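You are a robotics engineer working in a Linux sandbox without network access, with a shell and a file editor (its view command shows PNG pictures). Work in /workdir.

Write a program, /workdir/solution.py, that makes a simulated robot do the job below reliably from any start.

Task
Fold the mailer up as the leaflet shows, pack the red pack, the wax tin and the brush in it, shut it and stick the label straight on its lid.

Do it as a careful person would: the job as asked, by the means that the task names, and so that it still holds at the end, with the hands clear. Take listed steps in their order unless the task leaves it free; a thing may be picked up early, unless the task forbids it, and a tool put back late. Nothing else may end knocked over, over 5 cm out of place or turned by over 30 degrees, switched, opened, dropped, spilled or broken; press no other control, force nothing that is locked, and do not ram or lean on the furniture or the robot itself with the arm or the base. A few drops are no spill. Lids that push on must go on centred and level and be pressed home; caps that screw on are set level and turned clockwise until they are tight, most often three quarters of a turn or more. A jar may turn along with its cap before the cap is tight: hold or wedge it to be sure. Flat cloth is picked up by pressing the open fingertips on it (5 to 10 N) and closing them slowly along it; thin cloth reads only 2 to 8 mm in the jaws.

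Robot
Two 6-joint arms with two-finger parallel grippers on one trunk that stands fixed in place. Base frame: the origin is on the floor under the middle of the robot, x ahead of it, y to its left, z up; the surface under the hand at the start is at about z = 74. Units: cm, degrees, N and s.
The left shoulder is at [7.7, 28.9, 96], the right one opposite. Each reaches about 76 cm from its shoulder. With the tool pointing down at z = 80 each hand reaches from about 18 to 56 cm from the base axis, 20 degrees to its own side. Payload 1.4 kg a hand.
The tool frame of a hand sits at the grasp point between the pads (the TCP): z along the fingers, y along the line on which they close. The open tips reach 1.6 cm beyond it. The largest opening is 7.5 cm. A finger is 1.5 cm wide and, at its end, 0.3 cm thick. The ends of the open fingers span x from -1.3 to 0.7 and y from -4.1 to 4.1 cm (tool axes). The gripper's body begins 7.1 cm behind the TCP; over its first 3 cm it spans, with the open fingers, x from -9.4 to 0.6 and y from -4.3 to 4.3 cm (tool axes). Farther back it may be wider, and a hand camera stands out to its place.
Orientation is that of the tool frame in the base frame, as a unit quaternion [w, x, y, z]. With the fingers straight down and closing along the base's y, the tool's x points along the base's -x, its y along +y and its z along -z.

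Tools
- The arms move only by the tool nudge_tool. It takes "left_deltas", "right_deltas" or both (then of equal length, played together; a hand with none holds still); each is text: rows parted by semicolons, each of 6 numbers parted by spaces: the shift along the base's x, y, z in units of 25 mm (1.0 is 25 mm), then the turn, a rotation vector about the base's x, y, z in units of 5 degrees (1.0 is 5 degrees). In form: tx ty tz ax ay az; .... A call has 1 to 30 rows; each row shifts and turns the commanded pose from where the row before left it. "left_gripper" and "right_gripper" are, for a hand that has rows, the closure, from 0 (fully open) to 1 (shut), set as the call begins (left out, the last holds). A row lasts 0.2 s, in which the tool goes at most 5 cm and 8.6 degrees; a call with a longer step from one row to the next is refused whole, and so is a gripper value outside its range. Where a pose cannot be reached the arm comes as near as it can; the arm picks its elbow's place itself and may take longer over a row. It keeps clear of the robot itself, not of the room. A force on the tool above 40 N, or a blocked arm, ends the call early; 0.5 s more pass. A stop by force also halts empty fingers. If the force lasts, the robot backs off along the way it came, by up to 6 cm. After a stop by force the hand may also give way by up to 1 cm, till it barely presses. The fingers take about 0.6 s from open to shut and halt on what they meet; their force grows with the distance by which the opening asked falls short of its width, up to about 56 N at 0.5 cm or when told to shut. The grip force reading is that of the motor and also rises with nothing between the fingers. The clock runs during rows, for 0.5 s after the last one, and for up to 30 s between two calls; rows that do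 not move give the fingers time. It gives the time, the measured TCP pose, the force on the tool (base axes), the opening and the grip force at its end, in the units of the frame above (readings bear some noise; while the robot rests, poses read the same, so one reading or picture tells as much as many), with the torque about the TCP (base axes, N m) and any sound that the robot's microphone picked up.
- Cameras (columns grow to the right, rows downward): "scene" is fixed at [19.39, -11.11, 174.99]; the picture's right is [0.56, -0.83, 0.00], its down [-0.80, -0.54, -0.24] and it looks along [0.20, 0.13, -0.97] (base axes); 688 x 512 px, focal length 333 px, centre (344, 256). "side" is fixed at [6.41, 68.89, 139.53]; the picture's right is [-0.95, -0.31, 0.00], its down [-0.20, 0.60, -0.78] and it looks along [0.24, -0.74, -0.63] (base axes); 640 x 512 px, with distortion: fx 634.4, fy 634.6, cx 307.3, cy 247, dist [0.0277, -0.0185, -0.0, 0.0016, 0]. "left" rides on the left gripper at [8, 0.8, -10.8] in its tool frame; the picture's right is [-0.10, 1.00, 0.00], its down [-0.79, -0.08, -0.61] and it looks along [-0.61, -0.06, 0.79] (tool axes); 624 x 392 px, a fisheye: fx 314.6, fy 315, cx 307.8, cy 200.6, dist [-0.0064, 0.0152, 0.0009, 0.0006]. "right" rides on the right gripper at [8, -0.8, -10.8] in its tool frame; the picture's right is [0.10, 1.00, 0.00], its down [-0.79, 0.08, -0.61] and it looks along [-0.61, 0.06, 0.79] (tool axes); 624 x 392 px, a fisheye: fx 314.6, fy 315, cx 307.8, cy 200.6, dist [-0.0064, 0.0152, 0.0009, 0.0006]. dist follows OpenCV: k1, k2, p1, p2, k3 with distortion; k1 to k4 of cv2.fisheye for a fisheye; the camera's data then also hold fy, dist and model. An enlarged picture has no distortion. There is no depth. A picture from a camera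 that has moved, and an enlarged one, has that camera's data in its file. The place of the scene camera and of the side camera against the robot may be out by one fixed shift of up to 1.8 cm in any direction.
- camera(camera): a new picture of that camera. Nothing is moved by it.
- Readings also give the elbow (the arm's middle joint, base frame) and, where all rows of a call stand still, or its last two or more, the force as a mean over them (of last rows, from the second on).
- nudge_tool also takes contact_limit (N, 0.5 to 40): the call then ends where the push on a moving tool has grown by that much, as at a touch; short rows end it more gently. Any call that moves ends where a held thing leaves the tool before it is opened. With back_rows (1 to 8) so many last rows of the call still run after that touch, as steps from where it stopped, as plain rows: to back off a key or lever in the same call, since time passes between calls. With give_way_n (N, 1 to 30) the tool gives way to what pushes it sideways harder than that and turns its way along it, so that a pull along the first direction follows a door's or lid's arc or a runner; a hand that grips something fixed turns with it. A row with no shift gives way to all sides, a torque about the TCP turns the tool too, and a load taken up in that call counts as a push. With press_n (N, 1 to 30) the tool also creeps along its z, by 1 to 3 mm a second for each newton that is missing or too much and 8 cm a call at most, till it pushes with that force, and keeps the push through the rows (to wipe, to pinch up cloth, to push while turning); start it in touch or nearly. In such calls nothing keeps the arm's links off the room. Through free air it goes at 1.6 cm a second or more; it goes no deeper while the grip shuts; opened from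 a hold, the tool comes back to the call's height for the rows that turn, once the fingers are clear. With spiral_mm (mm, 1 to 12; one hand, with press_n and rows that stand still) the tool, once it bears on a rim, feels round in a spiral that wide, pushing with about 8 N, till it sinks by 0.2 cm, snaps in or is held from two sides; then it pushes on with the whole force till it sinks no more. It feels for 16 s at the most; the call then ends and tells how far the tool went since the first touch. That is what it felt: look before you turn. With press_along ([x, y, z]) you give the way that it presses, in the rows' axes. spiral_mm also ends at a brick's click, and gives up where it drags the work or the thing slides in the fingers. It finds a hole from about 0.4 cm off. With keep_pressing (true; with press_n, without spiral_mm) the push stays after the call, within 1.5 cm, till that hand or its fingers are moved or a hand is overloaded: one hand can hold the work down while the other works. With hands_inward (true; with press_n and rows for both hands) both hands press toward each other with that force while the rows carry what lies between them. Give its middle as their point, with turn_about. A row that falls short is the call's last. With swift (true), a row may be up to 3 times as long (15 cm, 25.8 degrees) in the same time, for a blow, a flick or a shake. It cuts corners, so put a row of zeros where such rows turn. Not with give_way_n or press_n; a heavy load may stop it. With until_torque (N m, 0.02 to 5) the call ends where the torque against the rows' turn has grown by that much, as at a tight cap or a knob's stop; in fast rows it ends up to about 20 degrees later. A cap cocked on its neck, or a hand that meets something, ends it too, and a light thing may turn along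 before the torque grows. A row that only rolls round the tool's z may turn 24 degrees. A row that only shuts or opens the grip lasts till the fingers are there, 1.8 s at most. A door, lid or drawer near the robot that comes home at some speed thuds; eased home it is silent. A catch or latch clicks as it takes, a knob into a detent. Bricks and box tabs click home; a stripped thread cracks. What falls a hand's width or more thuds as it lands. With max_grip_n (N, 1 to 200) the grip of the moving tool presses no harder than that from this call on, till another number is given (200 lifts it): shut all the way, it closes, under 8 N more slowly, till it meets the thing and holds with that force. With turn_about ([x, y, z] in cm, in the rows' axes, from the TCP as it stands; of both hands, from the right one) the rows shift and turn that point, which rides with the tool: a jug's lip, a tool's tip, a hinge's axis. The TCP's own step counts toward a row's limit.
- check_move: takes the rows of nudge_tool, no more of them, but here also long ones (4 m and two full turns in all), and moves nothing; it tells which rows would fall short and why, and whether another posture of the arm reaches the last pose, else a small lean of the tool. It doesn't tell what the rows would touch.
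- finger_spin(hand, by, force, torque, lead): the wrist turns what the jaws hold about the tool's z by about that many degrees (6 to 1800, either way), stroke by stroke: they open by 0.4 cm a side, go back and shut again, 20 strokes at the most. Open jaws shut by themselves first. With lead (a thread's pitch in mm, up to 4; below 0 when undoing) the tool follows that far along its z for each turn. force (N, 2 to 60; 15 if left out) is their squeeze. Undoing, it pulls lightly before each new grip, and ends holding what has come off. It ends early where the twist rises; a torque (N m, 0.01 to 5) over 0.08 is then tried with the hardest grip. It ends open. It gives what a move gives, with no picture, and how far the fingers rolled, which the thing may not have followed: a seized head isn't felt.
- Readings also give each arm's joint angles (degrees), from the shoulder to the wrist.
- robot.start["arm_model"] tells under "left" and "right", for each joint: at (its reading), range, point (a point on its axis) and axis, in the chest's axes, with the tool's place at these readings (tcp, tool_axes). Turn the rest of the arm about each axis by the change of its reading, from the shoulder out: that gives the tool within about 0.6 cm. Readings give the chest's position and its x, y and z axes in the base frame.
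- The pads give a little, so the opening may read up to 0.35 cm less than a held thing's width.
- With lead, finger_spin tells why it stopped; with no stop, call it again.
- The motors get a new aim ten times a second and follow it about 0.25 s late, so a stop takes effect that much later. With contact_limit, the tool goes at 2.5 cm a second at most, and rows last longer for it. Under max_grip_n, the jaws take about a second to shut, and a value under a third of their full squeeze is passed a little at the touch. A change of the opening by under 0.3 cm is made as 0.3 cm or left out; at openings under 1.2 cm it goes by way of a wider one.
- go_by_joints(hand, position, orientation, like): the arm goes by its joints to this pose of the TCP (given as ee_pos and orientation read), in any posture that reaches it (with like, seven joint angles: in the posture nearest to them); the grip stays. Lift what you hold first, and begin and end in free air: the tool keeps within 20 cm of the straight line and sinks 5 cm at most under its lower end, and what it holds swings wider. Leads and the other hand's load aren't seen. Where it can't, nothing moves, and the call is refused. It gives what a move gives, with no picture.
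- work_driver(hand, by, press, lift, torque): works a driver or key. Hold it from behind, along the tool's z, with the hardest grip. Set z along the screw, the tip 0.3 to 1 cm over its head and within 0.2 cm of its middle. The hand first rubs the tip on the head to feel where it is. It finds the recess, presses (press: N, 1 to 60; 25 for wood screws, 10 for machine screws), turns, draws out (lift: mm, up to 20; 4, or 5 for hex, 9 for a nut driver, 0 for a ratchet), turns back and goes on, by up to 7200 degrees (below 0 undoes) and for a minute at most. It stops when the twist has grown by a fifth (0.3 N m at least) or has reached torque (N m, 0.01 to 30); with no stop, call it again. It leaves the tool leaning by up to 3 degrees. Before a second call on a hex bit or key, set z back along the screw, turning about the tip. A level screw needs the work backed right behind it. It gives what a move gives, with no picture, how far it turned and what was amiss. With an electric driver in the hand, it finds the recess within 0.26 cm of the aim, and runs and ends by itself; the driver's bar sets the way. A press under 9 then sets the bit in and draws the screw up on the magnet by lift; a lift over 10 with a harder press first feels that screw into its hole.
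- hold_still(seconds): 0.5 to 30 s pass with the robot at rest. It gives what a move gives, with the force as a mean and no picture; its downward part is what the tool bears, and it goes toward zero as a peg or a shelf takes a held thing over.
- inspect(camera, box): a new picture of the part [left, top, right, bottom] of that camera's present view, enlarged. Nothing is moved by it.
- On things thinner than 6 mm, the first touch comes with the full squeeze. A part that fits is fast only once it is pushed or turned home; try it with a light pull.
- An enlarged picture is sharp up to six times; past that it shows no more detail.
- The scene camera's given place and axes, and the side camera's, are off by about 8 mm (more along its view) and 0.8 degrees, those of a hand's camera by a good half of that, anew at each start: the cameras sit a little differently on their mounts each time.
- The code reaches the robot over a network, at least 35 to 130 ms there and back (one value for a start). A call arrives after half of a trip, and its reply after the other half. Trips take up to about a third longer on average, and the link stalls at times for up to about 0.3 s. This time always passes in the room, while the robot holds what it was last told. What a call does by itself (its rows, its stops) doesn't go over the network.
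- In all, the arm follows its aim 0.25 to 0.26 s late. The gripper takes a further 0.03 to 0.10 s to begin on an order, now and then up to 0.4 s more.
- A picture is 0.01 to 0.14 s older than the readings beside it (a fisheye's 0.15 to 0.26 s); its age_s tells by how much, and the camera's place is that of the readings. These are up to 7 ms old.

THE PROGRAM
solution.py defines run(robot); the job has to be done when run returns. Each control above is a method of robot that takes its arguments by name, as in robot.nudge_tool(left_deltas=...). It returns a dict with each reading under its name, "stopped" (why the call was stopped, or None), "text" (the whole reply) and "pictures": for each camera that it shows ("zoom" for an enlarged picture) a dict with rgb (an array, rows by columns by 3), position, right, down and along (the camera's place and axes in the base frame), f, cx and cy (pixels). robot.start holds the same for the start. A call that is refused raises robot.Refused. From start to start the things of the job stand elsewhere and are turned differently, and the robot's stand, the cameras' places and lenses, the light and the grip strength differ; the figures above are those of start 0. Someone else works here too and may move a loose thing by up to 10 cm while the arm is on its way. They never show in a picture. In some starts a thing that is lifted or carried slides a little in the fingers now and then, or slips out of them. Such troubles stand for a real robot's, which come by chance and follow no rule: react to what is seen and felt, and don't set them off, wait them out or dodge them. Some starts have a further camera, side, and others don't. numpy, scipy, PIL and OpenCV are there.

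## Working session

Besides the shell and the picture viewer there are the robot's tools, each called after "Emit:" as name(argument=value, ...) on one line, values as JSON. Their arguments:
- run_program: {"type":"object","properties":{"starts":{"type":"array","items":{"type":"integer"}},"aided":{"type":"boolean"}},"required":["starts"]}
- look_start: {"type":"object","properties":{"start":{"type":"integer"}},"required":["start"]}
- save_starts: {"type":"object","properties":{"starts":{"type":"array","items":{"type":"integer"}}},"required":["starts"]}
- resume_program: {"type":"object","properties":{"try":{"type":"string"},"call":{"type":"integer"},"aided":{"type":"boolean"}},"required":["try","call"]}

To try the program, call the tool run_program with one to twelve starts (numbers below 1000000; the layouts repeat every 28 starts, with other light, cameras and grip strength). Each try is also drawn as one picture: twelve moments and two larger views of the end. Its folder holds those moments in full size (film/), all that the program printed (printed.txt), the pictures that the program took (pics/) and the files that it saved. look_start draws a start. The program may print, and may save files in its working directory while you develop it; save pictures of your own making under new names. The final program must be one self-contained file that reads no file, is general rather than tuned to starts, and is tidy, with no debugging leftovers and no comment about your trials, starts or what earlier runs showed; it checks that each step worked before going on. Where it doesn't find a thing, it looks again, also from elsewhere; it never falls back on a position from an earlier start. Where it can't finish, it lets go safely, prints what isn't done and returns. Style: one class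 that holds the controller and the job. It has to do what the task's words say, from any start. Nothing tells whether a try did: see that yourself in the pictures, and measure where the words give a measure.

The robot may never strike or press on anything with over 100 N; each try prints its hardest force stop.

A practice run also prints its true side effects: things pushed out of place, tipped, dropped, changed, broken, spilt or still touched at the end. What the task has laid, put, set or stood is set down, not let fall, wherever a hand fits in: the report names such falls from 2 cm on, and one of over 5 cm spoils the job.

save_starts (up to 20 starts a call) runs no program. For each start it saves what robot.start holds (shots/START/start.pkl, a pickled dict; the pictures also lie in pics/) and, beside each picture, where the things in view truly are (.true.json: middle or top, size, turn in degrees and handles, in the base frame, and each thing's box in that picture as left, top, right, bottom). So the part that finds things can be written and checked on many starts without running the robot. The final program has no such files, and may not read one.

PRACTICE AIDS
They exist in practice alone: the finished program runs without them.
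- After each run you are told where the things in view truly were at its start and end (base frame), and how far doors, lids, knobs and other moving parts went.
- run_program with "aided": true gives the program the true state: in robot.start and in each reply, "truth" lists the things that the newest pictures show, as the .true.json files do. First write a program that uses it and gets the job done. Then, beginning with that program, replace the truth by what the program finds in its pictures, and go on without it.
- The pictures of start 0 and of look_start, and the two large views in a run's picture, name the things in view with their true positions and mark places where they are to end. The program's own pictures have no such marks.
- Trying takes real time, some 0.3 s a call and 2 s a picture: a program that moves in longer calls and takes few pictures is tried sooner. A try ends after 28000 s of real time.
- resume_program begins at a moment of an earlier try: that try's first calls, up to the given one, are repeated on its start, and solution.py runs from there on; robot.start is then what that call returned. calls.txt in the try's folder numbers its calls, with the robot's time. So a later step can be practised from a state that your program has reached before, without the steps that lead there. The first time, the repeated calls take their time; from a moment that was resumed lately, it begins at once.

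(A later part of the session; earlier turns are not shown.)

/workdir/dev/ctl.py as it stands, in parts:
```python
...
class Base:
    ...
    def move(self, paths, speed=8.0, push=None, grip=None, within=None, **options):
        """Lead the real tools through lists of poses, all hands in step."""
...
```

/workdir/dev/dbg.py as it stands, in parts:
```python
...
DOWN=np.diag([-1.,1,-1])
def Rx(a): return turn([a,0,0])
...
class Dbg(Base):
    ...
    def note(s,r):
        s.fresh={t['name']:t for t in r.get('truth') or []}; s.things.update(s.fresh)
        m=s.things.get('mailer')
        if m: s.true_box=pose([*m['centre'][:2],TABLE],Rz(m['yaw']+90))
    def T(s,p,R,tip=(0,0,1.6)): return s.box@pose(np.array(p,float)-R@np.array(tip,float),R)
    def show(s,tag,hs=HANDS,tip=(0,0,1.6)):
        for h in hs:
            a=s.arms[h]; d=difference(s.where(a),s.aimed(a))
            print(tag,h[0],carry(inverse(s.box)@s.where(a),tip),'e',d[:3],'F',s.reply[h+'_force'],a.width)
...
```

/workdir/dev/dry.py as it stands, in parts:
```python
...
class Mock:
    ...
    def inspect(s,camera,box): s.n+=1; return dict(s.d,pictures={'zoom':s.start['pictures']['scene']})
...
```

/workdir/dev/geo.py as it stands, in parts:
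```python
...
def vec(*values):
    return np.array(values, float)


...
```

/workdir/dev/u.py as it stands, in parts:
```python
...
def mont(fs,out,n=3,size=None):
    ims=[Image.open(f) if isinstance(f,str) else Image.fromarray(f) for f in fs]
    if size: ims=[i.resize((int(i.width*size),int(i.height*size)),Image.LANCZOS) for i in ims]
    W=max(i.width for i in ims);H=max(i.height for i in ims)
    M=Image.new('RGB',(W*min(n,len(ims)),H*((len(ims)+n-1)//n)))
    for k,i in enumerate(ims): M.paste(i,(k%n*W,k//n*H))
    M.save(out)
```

View /workdir/tmp/a.png

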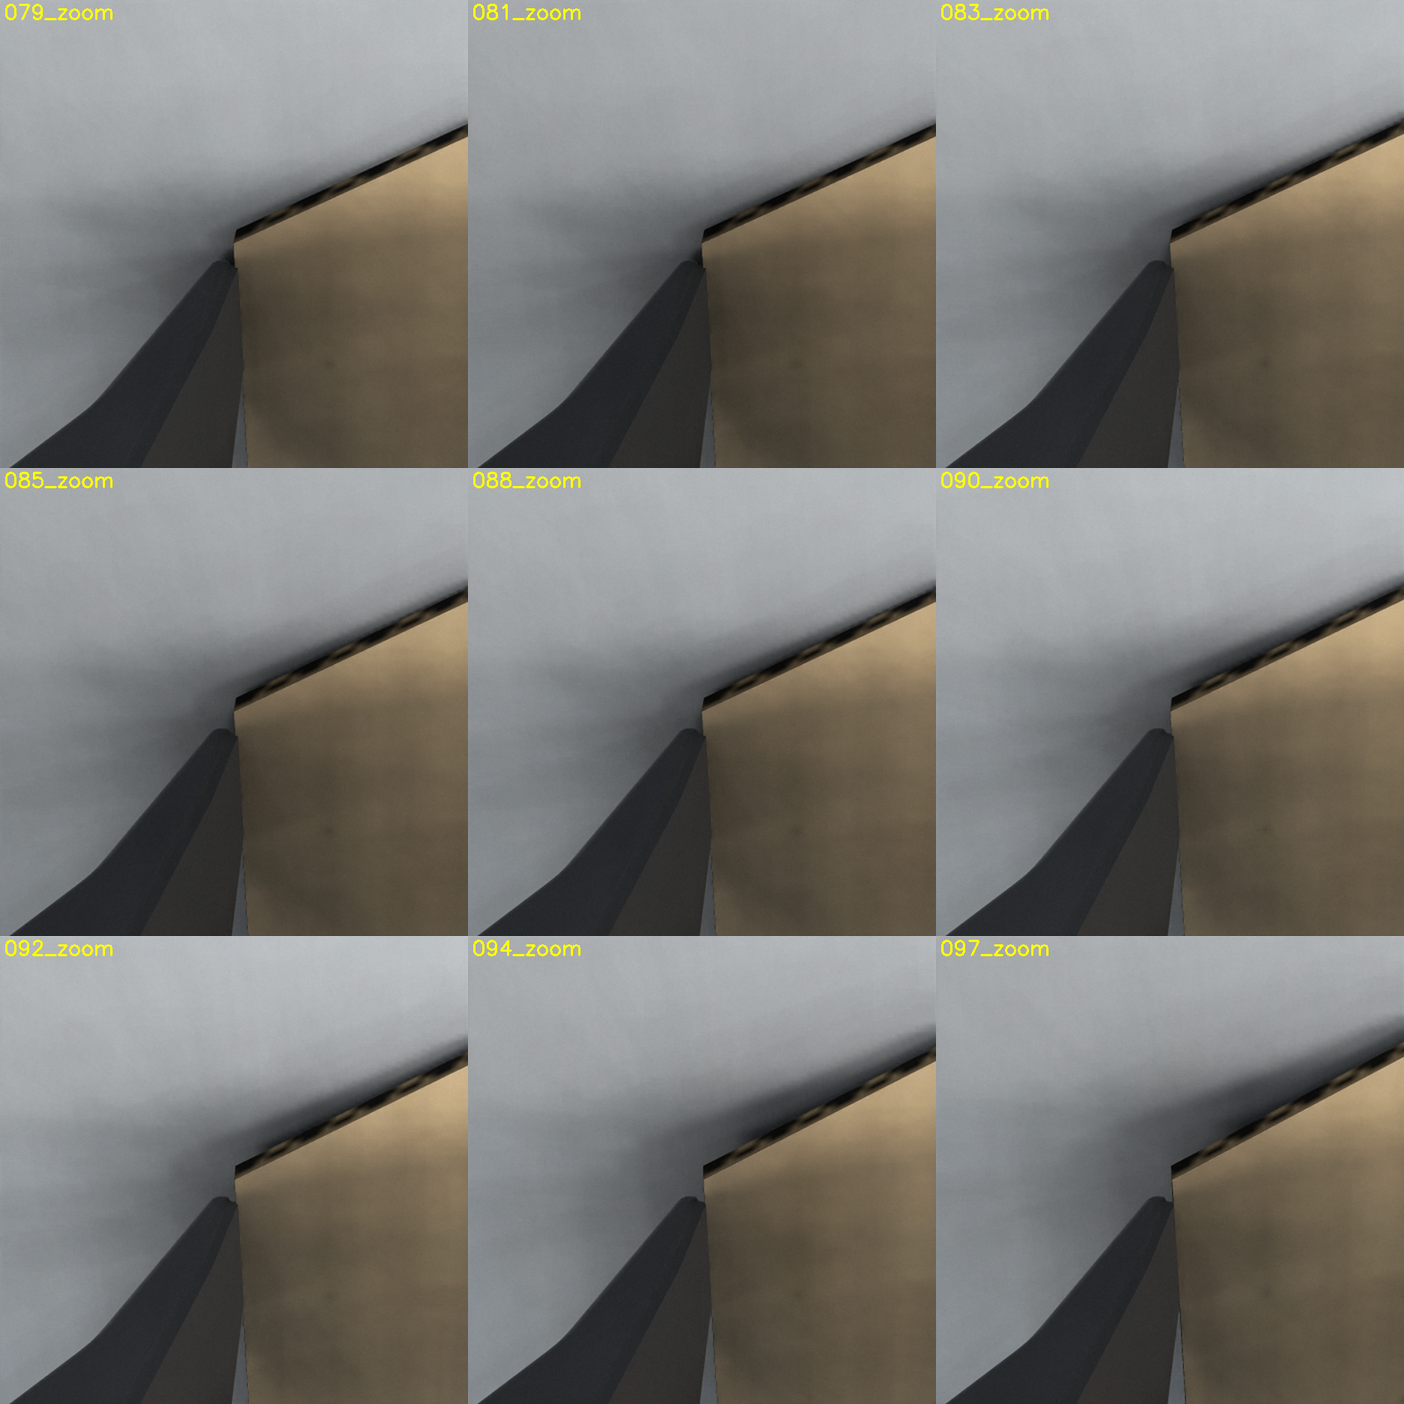

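```bash
cd /workdir; ls; ls dev runs; cat dev/geo.py dev/ctl.py
```

```text
dev
pics
runs
shots
solution.py
start0
tmp
dev:
a1.py
a2.py
a3.py
a4.py
calib.pkl
core0.py
ctl.py
dbg.py
dry.py
e1.py
e2.py
fits.pkl
geo.py
mk.sh
p.sh
u.py
v.py
vis0.py

runs:
003_start6
004_start3
005_start3
006_start3
007_start11
007_start12
007_start3
008_start3
009_start3
010_start3
011_start3
012_start3
import numpy as np
import cv2
from types import SimpleNamespace
from scipy import ndimage
from scipy.spatial.transform import Rotation

HANDS = ("left", "right")
TABLE = 74.0
JOINTS = [0, 1, 3, 4, 5, 6]
# Degrees by which a joint trails its command, its play, and its servo gain in N m per degree.
FRICTION = np.array([0.25, 1.25, 0.95, 0.72, 0.75, 0.56])
PLAY = np.array([0.22, 0.06, 0.02, 0.05, 0.05, 0.06])
GAIN = np.radians([80.0, 80.0, 80.0, 10.0, 10.0, 10.0])
# Error terms of an arm: joint zeros, camera mount (shift, turn), stand (shift, turn), sag of joints 2 to 5.
ERROR_MEAN = np.r_[0, 0.4, 0.2, np.zeros(9), 0.3, 0, 0.1, 0, -0.75, 0, 0.06, 0.03, 0.55, 1.15]
ERROR_SPREAD = np.r_[0.5, 0.8, 0.8, 2.5, 2.0, 3.0, [0.35] * 3, [0.3] * 3, 0.9, 0.3, 0.25, 0.15, 0.25, 0.05, 0.03, 0.04, 0.1, 0.2]


def vec(*values):
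    return np.array(values, float)


def unit(v):
    v = np.asarray(v, float)
    return v / np.maximum(np.linalg.norm(v, axis=-1, keepdims=True), 1e-12)


def turn(degrees):
    """Rotation matrix of a rotation vector in degrees."""
    return cv2.Rodrigues(np.radians(np.asarray(degrees, float)))[0]


def turn_of(matrix):
    return np.degrees(Rotation.from_matrix(matrix[:3, :3]).as_rotvec())


def pose(position=(0, 0, 0), rotation=None):
    result = np.eye(4)
    result[:3, 3] = position
    if rotation is not None:
        result[:3, :3] = rotation
    return result


def about(point, degrees):
    """The motion that turns about an axis through a point."""
    rotation = turn(degrees)
    return pose(np.asarray(point, float) - rotation @ point, rotation)


def inverse(frame):
    return pose(-frame[:3, :3].T @ frame[:3, 3], frame[:3, :3].T)


def carry(frame, points):
    return np.asarray(points, float) @ frame[:3, :3].T + frame[:3, 3]


def difference(a, b):
    """Shift and turn that lead from pose b to pose a."""
    return np.r_[a[:3, 3] - b[:3, 3], turn_of(a[:3, :3] @ b[:3, :3].T)]


def shifted(frame, step):
    return pose(frame[:3, 3] + step[:3], turn(step[3:]) @ frame[:3, :3])


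def chain(arm, angles):
    """Tool pose, joint places and joint axes at the given joint angles."""
    frame = np.eye(4)
    places, axes = [], []
    for point, axis, angle in zip(arm.points, arm.axes, angles - arm.zero):
        places.append(carry(frame, point))
        axes.append(frame[:3, :3] @ axis)
        frame = frame @ about(point, axis * angle)
    return frame @ arm.tool, np.array(places), np.array(axes)


def weight_torques(arm, angles):
    tool, places, axes = chain(arm, angles)
    centres = np.array([places[1:3].mean(0), places[2:4].mean(0), places[3], places[4], carry(tool, [-4.4, 0, -12])])
    weights = vec(1.4, 1.0, 0.45, 0.4, 0.8) * 0.0981 * (vec(1, 2, 2, 3, 5) >= np.arange(6)[:, None])
    levers = weights @ centres - weights.sum(1)[:, None] * places
    return levers[:, 0] * axes[:, 1] - levers[:, 1] * axes[:, 0]


def true_pose(arm, angles, way, errors=None, load=None):
    """Where the tool really is at these motor readings, reached in the directions `way`."""
    errors = arm.errors if errors is None else errors
    load = weight_torques(arm, angles) if load is None else load
    sag = np.r_[0, errors[18:22], 0] * (load - vec(0, 11, 5.7, 0.6, 0, 0))
    stand = pose(errors[12:15]) @ about(vec(35, 0, 80), errors[15:18])
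    return stand @ chain(arm, angles + errors[:6] + sag - PLAY * way)[0]


def solve(arm, goal, angles):
    """Motor angles near the given ones that bring the real tool to the goal, and what is left of the way."""
    angles = np.array(angles, float)
    scale = vec(1, 1, 1, 0.25, 0.25, 0.25)
    for _ in range(40):
        miss = difference(goal, true_pose(arm, angles, 0.0)) * scale
        if np.linalg.norm(miss) < 0.02:
            break
        tool, places, axes = chain(arm, angles + arm.errors[:6])
        slope = np.c_[np.radians(np.cross(axes, tool[:3, 3] - places)), axes].T * scale[:, None]
        step = np.linalg.solve(slope.T @ slope + 1e-4 * np.eye(6), slope.T @ miss)
        angles = np.clip(angles + step * min(1.0, 20 / np.abs(step).max()), arm.limits[:, 0], arm.limits[:, 1])
    return angles, np.linalg.norm(miss)


def make_arm(start, name):
    model = start["arm_model"][name]
    chest = vec(0, 0, round(start["chest position"][2]))
    zero = np.array(model["at"])[JOINTS]
    return SimpleNamespace(
        name=name, side=1 if name == "left" else -1, zero=zero,
        limits=np.array(model["range"])[JOINTS] + vec(2.5, -2.5),
        points=np.array(model["point"])[JOINTS] + chest, axes=unit(np.array(model["axis"])[JOINTS]),
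        tool=pose(model["tcp"] + chest, Rotation.from_matrix(np.array(model["tool_axes"]).T).as_matrix()),
        errors=ERROR_MEAN.copy(), angles=zero.copy(), aim=zero.copy(), way=np.zeros(6), bias=np.zeros(6))


def read_pose(reply, name):
    w, x, y, z = reply[name + "_orientation"]
    return pose(reply[name + "_ee_pos"], Rotation.from_quat([x, y, z, w]).as_matrix())


def camera_pose(picture):
    axes = np.array([picture["right"], picture["down"], picture["along"]]).T
    return pose(picture["position"], Rotation.from_matrix(axes).as_matrix())


def project(picture, camera, points):
    """Pixels of points for a camera at the given pose."""
    x, y, z = np.moveaxis(carry(inverse(camera), points), -1, 0)
    k = picture.get("dist")
    if picture.get("model") == "fisheye":
        radius = np.hypot(x, y) + 1e-9
        angle = np.arctan2(radius, z)
        bent = angle * np.polyval([k[3], k[2], k[1], k[0], 1], angle ** 2) / radius
        x, y = x * bent, y * bent
    else:
        x, y = x / np.maximum(z, 1e-3), y / np.maximum(z, 1e-3)
        if k is not None:
            r2 = np.minimum(x * x + y * y, 1.5)
            gain = np.polyval([k[4], k[1], k[0], 1], r2)
            x, y = (x * gain + 2 * k[2] * x * y + k[3] * (r2 + 2 * x * x),
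                    y * gain + 2 * k[3] * x * y + k[2] * (r2 + 2 * y * y))
    return np.stack([picture["f"] * x + picture["cx"], picture.get("fy", picture["f"]) * y + picture["cy"]], -1)


class Trouble(Exception):
    """A step did not work out."""


class Base:
    def __init__(self, robot):
        self.robot = robot
        self.reply = robot.start
        self.arms = {name: make_arm(robot.start, name) for name in HANDS}
        self.left, self.right = self.arms.values()
        for arm in self.arms.values():
            arm.command = read_pose(robot.start, arm.name)
            arm.lead = np.array([-FRICTION, FRICTION])
            arm.push = np.zeros(3)

    def take(self, reply):
        self.reply = reply
        for arm in self.arms.values():
            angles = np.array(reply[arm.name + "_joint angles"])[JOINTS]
            tool, places, axes = chain(arm, angles)
            slope = np.c_[np.radians(np.cross(axes, tool[:3, 3] - places)), axes].T
            miss = difference(read_pose(reply, arm.name), tool)
            arm.angles = angles + np.clip(np.linalg.lstsq(slope, miss, rcond=1e-3)[0], -0.06, 0.06)
            arm.width = reply[arm.name + "_gripper_width"]
        return reply

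    def where(self, arm):
        return true_pose(arm, arm.angles, arm.way)

    def aimed(self, arm):
        return true_pose(arm, arm.aim, 0.0)

    def order(self, arm, aim, push):
        """The pose to command so that the arm comes to rest at `aim` and pushes with `push`."""
        tool, places, axes = chain(arm, aim)
        lead = arm.lead.mean(0) + arm.way * (np.ptp(arm.lead, axis=0) / 2 + PLAY)
        return chain(arm, aim + lead + np.cross(axes, tool[:3, 3] - places) @ push / 100 / GAIN)[0]

    def send(self, orders, rest=2, **options):
        """Play lists of commanded poses, one list for each hand named."""
        steps = {name: np.array([difference(b, a) for a, b in zip([self.arms[name].command] + poses, poses)])
                 for name, poses in orders.items()}
        sizes = np.max([np.linalg.norm(s.reshape(-1, 2, 3), axis=2) / vec(4.9, 8.4) for s in steps.values()], (0, 2))
        parts = np.maximum(np.ceil(sizes), 1).astype(int)
        rows = {name: np.vstack([np.repeat(s / parts[:, None], parts, 0), np.zeros((rest, 6))]) for name, s in steps.items()}
        for first in range(0, parts.sum() + rest, 30):
            text = {name + "_deltas": ";".join(" ".join("%.5f" % x for x in row / np.repeat([2.5, 5], 3))
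                                               for row in r[first:first + 30]) for name, r in rows.items()}
            reply = self.take(self.robot.nudge_tool(**text, **options))
            short = [key + " " + str(reply[key]) for key in reply if "out of reach" in key]
            if reply["stopped"] or short:
                for name in orders:
                    arm = self.arms[name]
                    arm.command, arm.aim = read_pose(reply, name), arm.angles.copy()
                raise Trouble(reply["stopped"] or short[0])
        for name, poses in orders.items():
            self.arms[name].command = poses[-1]

    def move(self, paths, speed=8.0, push=None, grip=None, within=None, **options):
        """Lead the real tools through lists of poses, all hands in step."""
        paths = {name: [self.aimed(self.arms[name])] + (list(p) if isinstance(p, list) else [p]) for name, p in paths.items()}
        tracks = {name: [] for name in paths}
        for k in range(max(map(len, paths.values())) - 1):
            legs = {name: (p[min(k, len(p) - 1)], p[min(k + 1, len(p) - 1)]) for name, p in paths.items()}
            gaps = {name: difference(b, a) for name, (a, b) in legs.items()}
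            count = int(max(1, *(np.ceil(max(np.linalg.norm(g[:3]) / (0.2 * speed), np.linalg.norm(g[3:]) / min(7.5, 1.2 * speed)))
                                 for g in gaps.values())))
            for name in paths:
                tracks[name] += [shifted(legs[name][0], gaps[name] * (i + 1) / count) for i in range(count)]
        aims = {}
        for name, track in tracks.items():
            aims[name] = [self.arms[name].aim]
            for goal in track:
                aim, miss = solve(self.arms[name], goal, aims[name][-1])
                if miss > 0.5:
                    raise Trouble("the %s arm cannot reach %s %s" % (name, goal[:3, 3].round(), aim.round()))
                aims[name].append(aim)
        orders = {}
        for name in paths:
            arm = self.arms[name]
            pushes = np.linspace(arm.push, (push or {}).get(name, np.zeros(3)), len(aims[name]))
            orders[name] = []
            for aim, arm.push in zip(aims[name][1:], pushes[1:]):
                arm.way = np.clip(arm.way + (aim - arm.aim) / 0.1, -1, 1)
                arm.aim = aim
                orders[name].append(self.order(arm, aim, arm.push))
        options.update({name + "_gripper": float(np.clip(1 - width / 7.5, 0, 1)) for name, width in (grip or {}).items()})
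        self.send(orders, **options)
        if within:
            self.settle(list(paths), within)

    def settle(self, names, within):
        """In free air, correct the commands till the tools rest where they should."""
        for _ in range(4):
            orders = {}
            for name in names:
                arm = self.arms[name]
                miss = arm.aim + PLAY * arm.way - arm.angles
                lead = arm.lead.mean(0) + arm.way * np.ptp(arm.lead, axis=0) / 2 + miss
                for j in range(6):
                    if abs(arm.way[j]) > 0.99:
                        k = int(arm.way[j] > 0)
                        arm.lead[k, j] = arm.lead[1 - k, j] + arm.way[j] * np.clip(
                            arm.way[j] * (lead[j] - arm.lead[1 - k, j]), FRICTION[j], 3.2 * FRICTION[j])
                        arm.lead[:, j] += lead[j] - arm.lead[k, j]
                if np.linalg.norm(difference(self.aimed(arm), self.where(arm))[:3]) > within:
                    arm.way = np.where(np.abs(miss) > vec(0.1, 0.1, 0.1, 0.2, 0.2, 0.4), np.sign(miss), arm.way)
                    orders[name] = [self.order(arm, arm.aim, arm.push)]
            if not orders:
                break
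            self.send(orders)
```

```bash
cd /workdir; cat dev/dbg.py dev/mk.sh dev/p.sh dev/v.py dev/u.py dev/e1.py; cat dev/vis0.py
```

```text
import pickle, glob
np.set_printoptions(precision=2,suppress=True,linewidth=200)
DOWN=np.diag([-1.,1,-1])
def Rx(a): return turn([a,0,0])
def Ry(a): return turn([0,a,0])
def Rz(a): return turn([0,0,a])
class Dbg(Base):
    def __init__(s,robot,resume=None):
        Base.__init__(s,robot); s.n=0; s.cams=dict(robot.start.get('pictures',{})); s.things={}
        class W:
            def __getattr__(w,k):
                f=getattr(robot,k)
                if k in('start','Refused'): return f
                def g(**a):
                    s.n+=1; r=f(**a)
                    for kk in r:
                        if 'sound' in kk or 'heard' in kk: print('SOUND',s.n,r[kk])
                    return r
                return g
        s.robot=W()
        if resume:
            s.__dict__.update(pickle.load(open(sorted(glob.glob('/workdir/runs/%s*/%s.pkl'%resume))[0],'rb'))); s.left,s.right=s.arms.values()
        else:
            C=pickle.load(open('/workdir/dev/calib.pkl','rb'))
            for h,a in s.arms.items(): a.errors=C.get((tuple(robot.start['left_ee_pos']),h),a.errors)
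            s.note(robot.start); s.take(robot.start)
    def save(s,name):
        pickle.dump({k:v for k,v in s.__dict__.items() if k!='robot'},open(name+'.pkl','wb')); print('SAVE',name,'call',s.n)
    def note(s,r):
        s.fresh={t['name']:t for t in r.get('truth') or []}; s.things.update(s.fresh)
        m=s.things.get('mailer')
        if m: s.true_box=pose([*m['centre'][:2],TABLE],Rz(m['yaw']+90))
    def T(s,p,R,tip=(0,0,1.6)): return s.box@pose(np.array(p,float)-R@np.array(tip,float),R)
    def show(s,tag,hs=HANDS,tip=(0,0,1.6)):
        for h in hs:
            a=s.arms[h]; d=difference(s.where(a),s.aimed(a))
            print(tag,h[0],carry(inverse(s.box)@s.where(a),tip),'e',d[:3],'F',s.reply[h+'_force'],a.width)
    def cam(s,c):
        r=s.robot.camera(camera=c); s.cams[c]=r['pictures'][c]; s.note(r); return s.cams[c]
    def zoom(s,c,P,rad):
        P=carry(s.box,P); p=s.cams[c]; q=project(p,camera_pose(p),P); k=rad*p['f']/np.linalg.norm(P-p['position']); h,w=p['rgb'].shape[:2]
        b=[max(0,q[0]-k),max(0,q[1]-k*h/w),min(w,q[0]+k),min(h,q[1]+k*h/w)]
        r=s.robot.inspect(camera=c,box=[int(x) for x in b]); s.note(r); return r['pictures']['zoom']
    def tr(s,tag,*cams):
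        F={}
        for c in cams: s.cam(c); F.update(s.fresh)
        m=F.get('mailer')
        print(tag,s.n,'TRUE',*([m['centre'],m['yaw'],m['tilt']] if m else []),*[''.join(w[0] for w in n.split()[1:]).upper()+'=%.0f'%x['now'] for n,x in sorted(F.items()) if abs(x.get('now',0))>.6])
#!/bin/bash
cd /workdir/dev; cat geo.py ctl.py dbg.py $1 > ../solution.py
#!/bin/bash
cat $(ls -d /workdir/runs/* | sort -t/ -k4 -n | tail -1)/printed.txt | cut -c1-${1:-220}
#!/usr/bin/env python3
# v.py [run] [pattern] [n] [scale] [from] [to] -> tmp/a.png
import sys,glob
from u import *
a=sys.argv[1:]+[None]*6
runs=sorted(glob.glob('/workdir/runs/*'),key=lambda r:int(r.split('/')[-1].split('_')[0]))
run=runs[-1] if a[0] in(None,'l') else [r for r in runs if int(r.split('/')[-1].split('_')[0])==int(a[0])][0]
fs=[f for f in sorted(glob.glob(run+'/pics/*.png')) if '/000_' not in f and any(k in f.split('/')[-1] for k in (a[1] or '_').split(','))]
fs=fs[int(a[4] or 0):int(a[5]) if a[5] else None]
print(run,[f.split('/')[-1][:-4] for f in fs])
ims=[]
for f in fs:
    im=np.array(Image.open(f).convert('RGB')); cv2.putText(im,f.split('/')[-1][:-4],(5,25),0,.9,(255,255,0),2); ims.append(im)
mont(ims,'/workdir/tmp/a.png',int(a[2] or 3),float(a[3] or 1))
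import numpy as np, json, cv2, glob
from PIL import Image
def load(f):
    d=json.load(open(f.replace('.png','.json')))
    d={k:(np.array(v) if isinstance(v,list) else v) for k,v in d.items()}
    d['rgb']=np.array(Image.open(f).convert('RGB')); return d
def proj(p,P):
    P=np.asarray(P,float); R=np.array([p['right'],p['down'],p['along']]); c=(P-p['position'])@R.T
    x=c[...,0]/c[...,2]; y=c[...,1]/c[...,2]; m=p.get('model')
    if m=='fisheye':
        r=np.hypot(c[...,0],c[...,1])+1e-12; t=np.arctan2(r,c[...,2]); k=p['dist']
        td=t*(1+k[0]*t**2+k[1]*t**4+k[2]*t**6+k[3]*t**8); x=c[...,0]/r*td; y=c[...,1]/r*td
    elif m=='radial':
        k=p['dist']; r2=x*x+y*y; g=1+k[0]*r2+k[1]*r2**2+k[4]*r2**3
        x,y=x*g+2*k[2]*x*y+k[3]*(r2+2*x*x), y*g+k[2]*(r2+2*y*y)+2*k[3]*x*y
    return np.stack([p['f']*x+p['cx'],p.get('fy',p['f'])*y+p['cy']],-1)
def mont(fs,out,n=3,size=None):
    ims=[Image.open(f) if isinstance(f,str) else Image.fromarray(f) for f in fs]
    if size: ims=[i.resize((int(i.width*size),int(i.height*size)),Image.LANCZOS) for i in ims]
    W=max(i.width for i in ims);H=max(i.height for i in ims)
    M=Image.new('RGB',(W*min(n,len(ims)),H*((len(ims)+n-1)//n)))
    for k,i in enumerate(ims): M.paste(i,(k%n*W,k//n*H))
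    M.save(out)
def run(robot):
    b=Dbg(robot,('011','t25')); T=b.T; to=(0,-3.75,1.6)
    RR=Rx(5)@DOWN; u=-9.3
    def z(tag):
        r=b.robot.inspect(camera='right',box=[185,115,285,180]); b.note(r); print(tag,b.fresh.get('mailer right front ear',{}).get('now'))
    b.move(dict(right=T((u,-16,1),RR,to)),within=.3)
    b.move(dict(right=T((u,-16,.0),RR,to)),push=dict(right=vec(0,0,-1)),speed=3)
    b.move(dict(right=T((u,-14.6,.0),RR,to)),push=dict(right=vec(0,7,-1)),speed=2); b.show('push',['right'],to); z('p')
    for a in [2,4,4,4,6,8,10,13]:
        c,s=np.cos(np.radians(a)),np.sin(np.radians(a))
        b.move(dict(right=T((u,-9.5-5.15*c,.1+5.15*s),RR,to)),push=dict(right=vec(0,7*c,-7*s)),speed=2)
        b.show('up',['right'],to); z(a)
from core0 import *
from scipy import ndimage as ndi
HALF=[(-10.9,0),(-11.15,.7),(-11.9,1.15),(-11.9,9.5),(-11.75,9.55),(-11.5,12.3),(-10.2,14.65),(-6.3,14.65),(-5.95,14.2),None,(-5.75,14.5),(-5.75,16.13),(-5.35,16.15),(-5.05,22.8),(-4.1,22.8),None,(-1.8,22.8),(1.8,22.8),None,(4.1,22.8),(5.05,22.8),(5.35,16.15),(5.75,16.13),(5.75,14.5),None,(5.95,14.2),(6.3,14.65),(10.2,14.65),(11.5,12.3),(11.7,10.5),None,(12.5,10.3),(13.4,11.7),(14.7,12.9),(16.6,14),(20.2,14),(21.9,8.7),(22.7,8.7),(22.7,8.15),(26,8.15),(27.1,7.85),(27.95,7.05),(28.3,5.9),(28.3,0)]
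def samples(half=HALF,step=.5):
    P=[];N=[];I=[]
    for i,(a,b) in enumerate(zip(half,half[1:])):
        if a is None or b is None: continue
        a,b=np.array(a,float),np.array(b,float); l=np.linalg.norm(b-a)
        if l<.6: continue
        n=max(1,int(l/step)); d=(b-a)/l
        for t in (np.arange(n)+.5)/n:
            for sg in (1,-1):
                p=a+(b-a)*t; P.append([p[0],p[1]*sg,.3]);N.append([-d[1],d[0]*sg,0]);I.append((i,t))
    return np.array(P),np.array(N),np.array(I)
def maps(rgb):
    f=cv2.GaussianBlur(rgb.astype(np.float32),(0,0),.8)+8
    r,g,b=f[...,0],f[...,1],f[...,2]
    w=np.log(r/b); v=f.max(2)
    return w,v,np.log(r*b/g/g)
def at(m,q): return ndi.map_coordinates(m,[q[...,1],q[...,0]],order=1,mode='constant',cval=0)
def moved(p,x):
    R=rv(x[3:]); d=dict(p); d['position']=p['position']+x[:3]
    for k in('right','down','along'): d[k]=R@p[k]
    return d
def fit(p,P,N,prior=(1.,4.)):
    w,v,g=maps(p['rgb'])
    ok=v>75
    grey=np.median(w[ok&(np.abs(w)<.22)]) if (ok&(np.abs(w)<.22)).any() else 0
    c=np.clip((w-grey)/.42,0,1)
    sm=np.where(ok&(np.abs(g)<.3),2*c-1,0).astype(np.float32)
    x=np.zeros(6)
    big=cv2.GaussianBlur(sm,(0,0),3)
    best=-1e9
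    for a in np.arange(-8,8.1,2):
        pp=moved(p,np.r_[0,0,0,p['along']*a])
        for i in np.arange(-8,8.1,1.3):
            for j in np.arange(-8,8.1,1.3):
                xx=np.r_[0,0,0,p['along']*a+p['right']*i+p['down']*j]; pp=moved(p,xx)
                s=(at(big,proj(pp,(P-N*.7)[::5]))-at(big,proj(pp,(P+N*.7)[::5]))).sum()
                if s>best: best,x=s,xx
    for rad in [16,12,8,6,4,3,3]:
        pp=moved(p,x); q=proj(pp,P); T=np.cross(N,[0,0,1]); t=proj(pp,P+T*.05)-q; t/=np.linalg.norm(t,axis=1)[:,None]
        n=t[:,::-1]*[1,-1]; n*=np.sign(((proj(pp,P+N*.05)-q)*n).sum(1))[:,None]
        ds=np.arange(-rad-4,rad+4.1,.5); pr=at(sm,q[:,None]+n[:,None]*ds[None,:,None])
        sc=np.minimum(pr[:,:-16]+pr[:,3:-13],-pr[:,16:]-pr[:,13:-3])+.5*(pr[:,6:-10]-pr[:,10:-6])
        k=sc.argmax(1); I=np.arange(len(k)); good=sc[I,k]>1.2
        win=pr[I[:,None],k[:,None]+np.arange(17)]; hi=win[:,:3].mean(1); lo=win[:,-3:].mean(1)
        d=ds[k]-.25+.5*((win-lo[:,None])/(hi-lo+1e-6)[:,None]).sum(1)
        J=np.stack([((proj(moved(p,x+e*.01),P)-q)*n).sum(1)/.01 for e in np.eye(6)],1)
        J,dd=J[good],d[good]; dx=np.zeros(6); Pm=np.diag(np.repeat(1/np.array(prior)**2,3))
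        for it in range(5):
            r=dd-J@dx; W=1/(1+(r/(rad/4))**2)/4
            Hs=(J.T*W)@J; dx=np.linalg.solve(Hs+Pm,(J.T*W)@dd-Pm@x)
        x=x+dx
    scale=((proj(pp,P+N*.05)-q)*n).sum(1)/.05
    return dict(x=x,good=good,res=dd-J@dx,H=Hs,scale=scale[good],q=(q+n*d[:,None])[good],n=n[good])
```

```bash
cd /workdir; ls shots/3/pics runs/012_start3 runs/012_start3/film; cat runs/012_start3/printed.txt | cut -c1-200; cd dev; python3 -c "
from u import *
mont(sorted(glob.glob('/workdir/shots/3/pics/*.png')),'/workdir/tmp/a.png',2,1.2)"
```

```text
runs/012_start3:
calls.txt
film
film.png
pics
printed.txt
solution.py

runs/012_start3/film:
00_54s.png
01_60s.png
02_60s.png
03_65s.png
04_71s.png
05_76s.png
06_76s.png
07_82s.png
08_87s.png
09_92s.png
10_92s.png
11_92s.png

shots/3/pics:
000_left.json
000_left.png
000_left.true.json
000_right.json
000_right.png
000_right.true.json
000_scene.json
000_scene.png
000_scene.true.json
000_side.json
000_side.png
000_side.true.json
push r [ -9.12 -14.26   0.08] e [0.2  0.31 0.11] F [-3.4, -11.0, 1.6] 7.49
p -0.0
up r [ -9.14 -14.22   0.12] e [ 0.19  0.4  -0.13] F [-1.1, -5.7, -3.5] 7.49
2 0.2
up r [ -9.14 -14.22   0.27] e [ 0.18  0.38 -0.16] F [-0.4, -6.9, -2.8] 7.49
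4 1.7
up r [ -9.14 -14.22   0.27] e [ 0.18  0.38 -0.16] F [-0.2, -6.5, -3.0] 7.49
4 1.7
up r [ -9.14 -14.22   0.27] e [ 0.18  0.38 -0.16] F [-0.5, -5.3, -4.9] 7.49
4 1.7
up r [ -9.12 -14.24   0.39] e [ 0.2   0.35 -0.22] F [-0.8, -6.3, -3.8] 7.49
6 3.0
up r [ -9.08 -14.22   0.49] e [ 0.24  0.35 -0.29] F [-0.2, -6.5, -2.6] 7.49
8 4.2
up r [ -9.11 -14.23   0.74] e [ 0.21  0.32 -0.22] F [-0.3, -6.4, -1.7] 7.49
10 7.0
up r [ -9.11 -14.2    0.93] e [ 0.2   0.29 -0.29] F [0.9, -6.3, -3.4] 7.49
13 9.1
```

View /workdir/tmp/a.png

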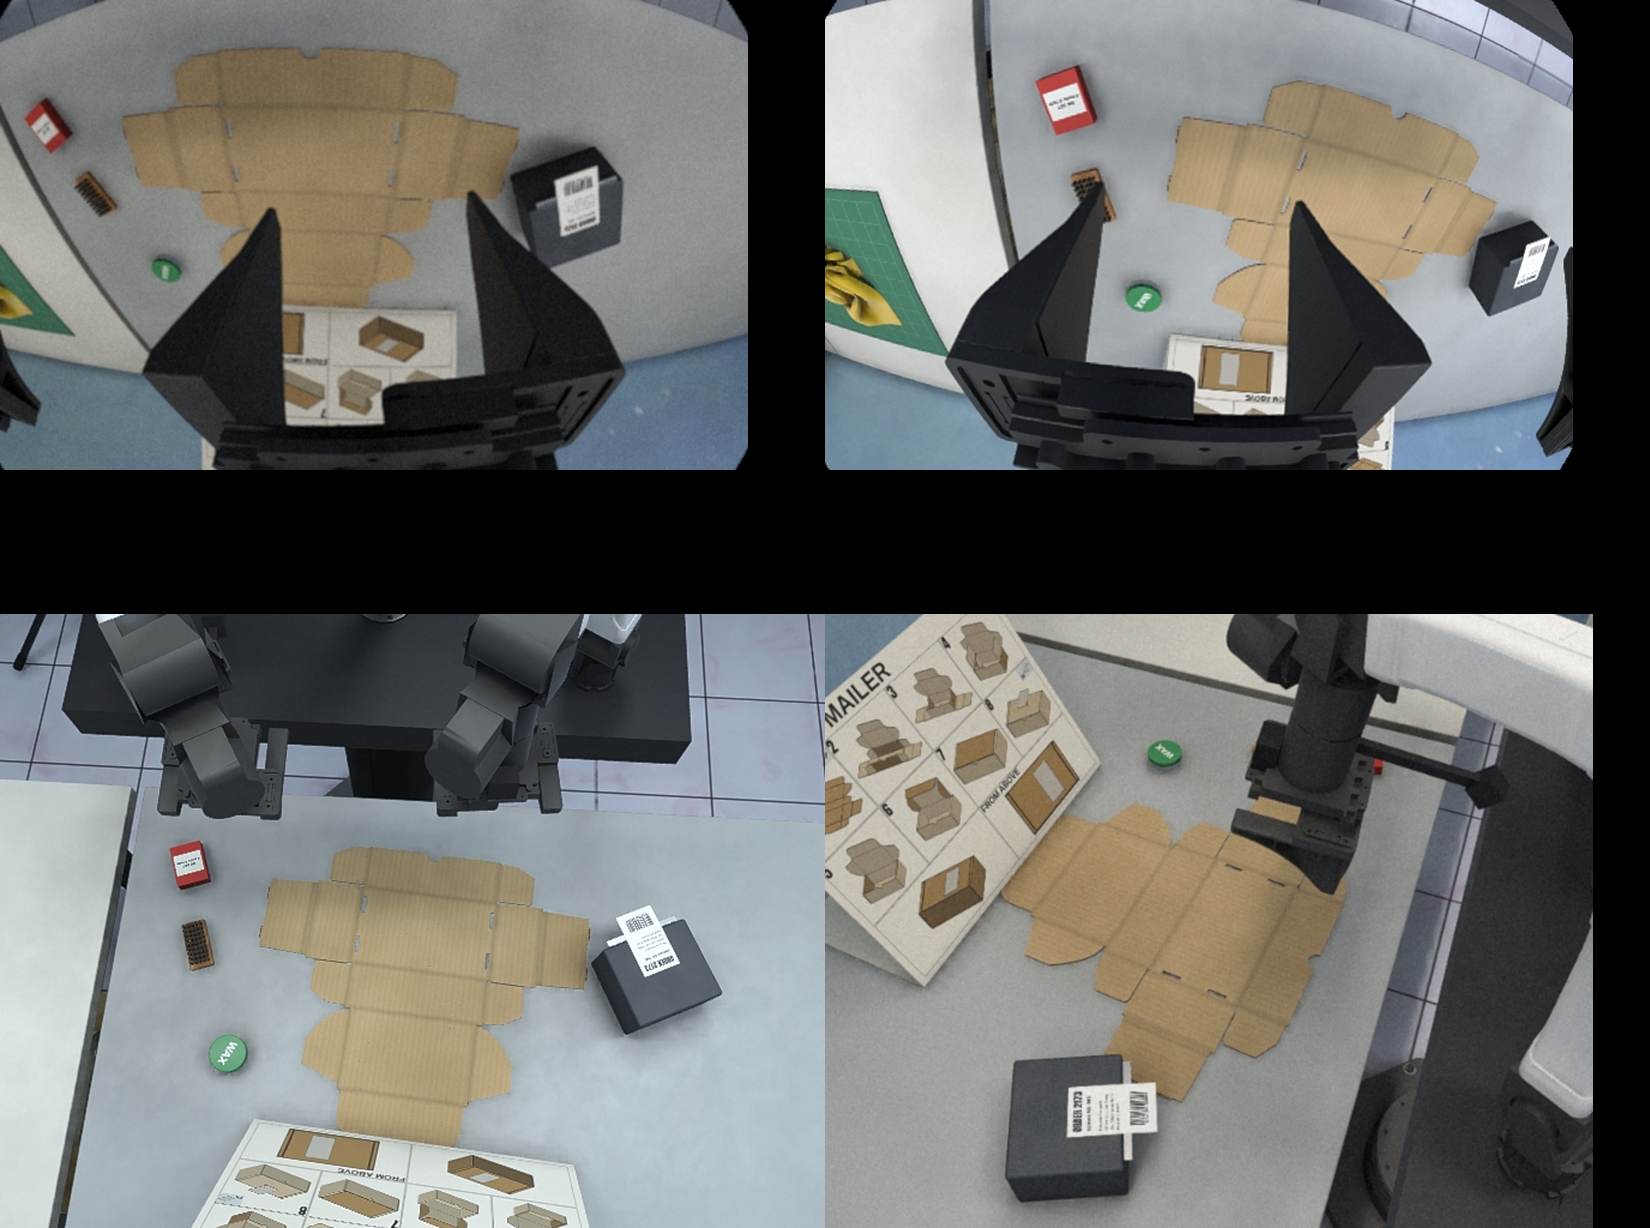

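View /workdir/runs/012_start3/film.png

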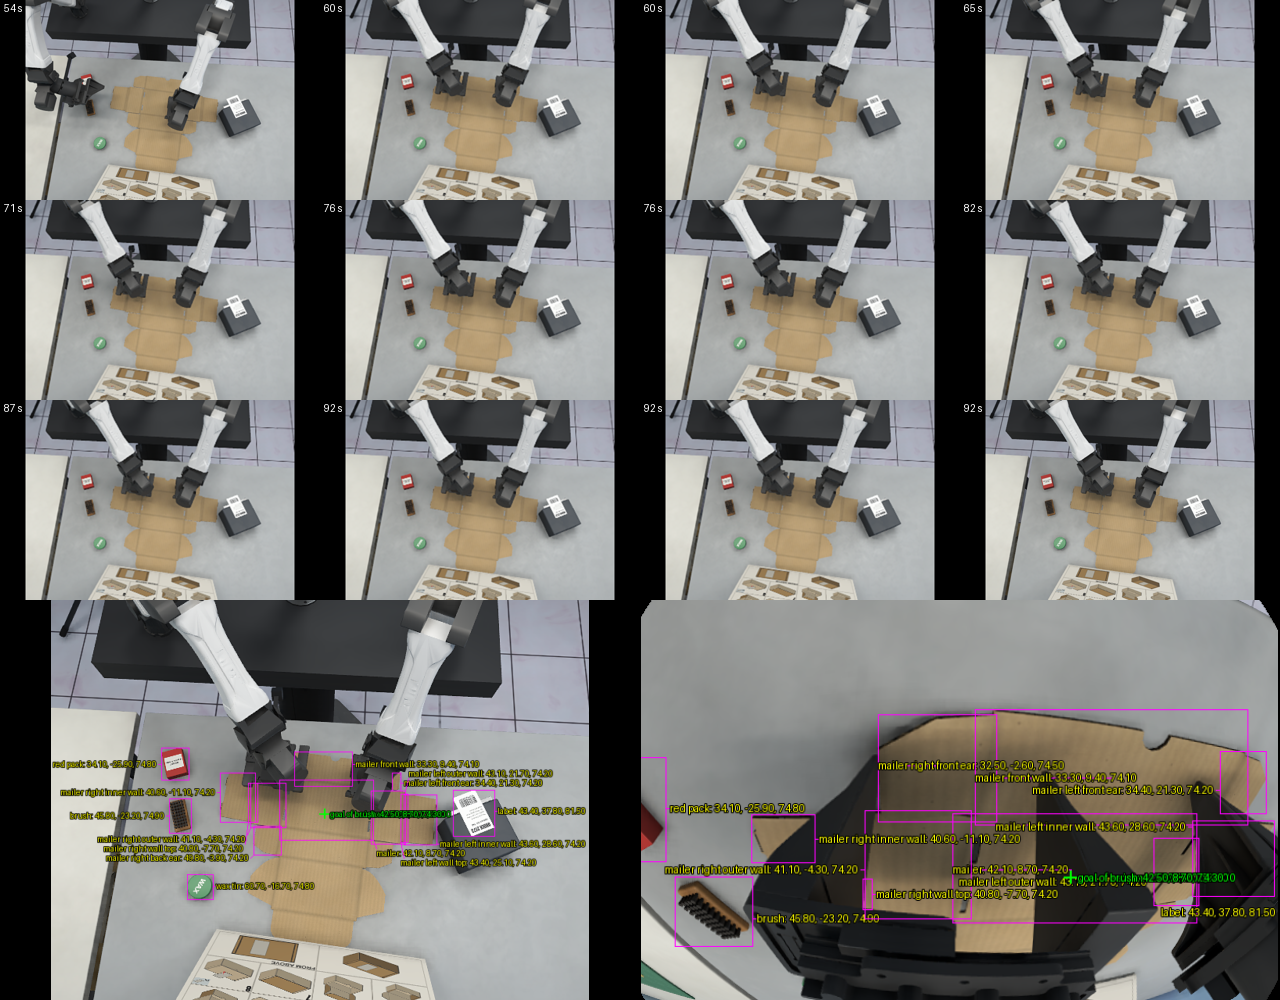

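```bash
cd /workdir/dev; cat > e1.py <<'EOF'
def run(robot):
    b=Dbg(robot,('011','t25')); T=b.T; to=(0,-3.75,1.6)
    u=-9.0
    def z(tag):
        r=b.robot.inspect(camera='right',box=[165,95,325,200]); b.note(r); b.show('%s -> %s'%(tag,b.fresh.get('mailer right front ear',{}).get('now')),['right'],to)
    RR=Rx(0)@DOWN
    b.move(dict(right=T((u,-16,1),RR,to)),within=.3)
    b.move(dict(right=T((u,-16,.0),RR,to)),push=dict(right=vec(0,0,-1)),speed=3)
    b.move(dict(right=T((u,-14.5,.0),RR,to)),push=dict(right=vec(0,7,-1)),speed=2); z('p')
    for a in [6,12,18,24,32,40,50,60,75,90]:
        c,s=np.cos(np.radians(a)),np.sin(np.radians(a))
        f=7 if a<35 else 3
        b.move(dict(right=T((u,-9.5-5.0*c,min(.1+5.0*s,2.5)),RR,to)),push=dict(right=vec(0,f*c,0)),speed=2)
        z(a)
    b.move(dict(right=T((u,-16,2.5),RR,to))); z('back')
EOF
./mk.sh e1.py
```

```text
(no output)
```

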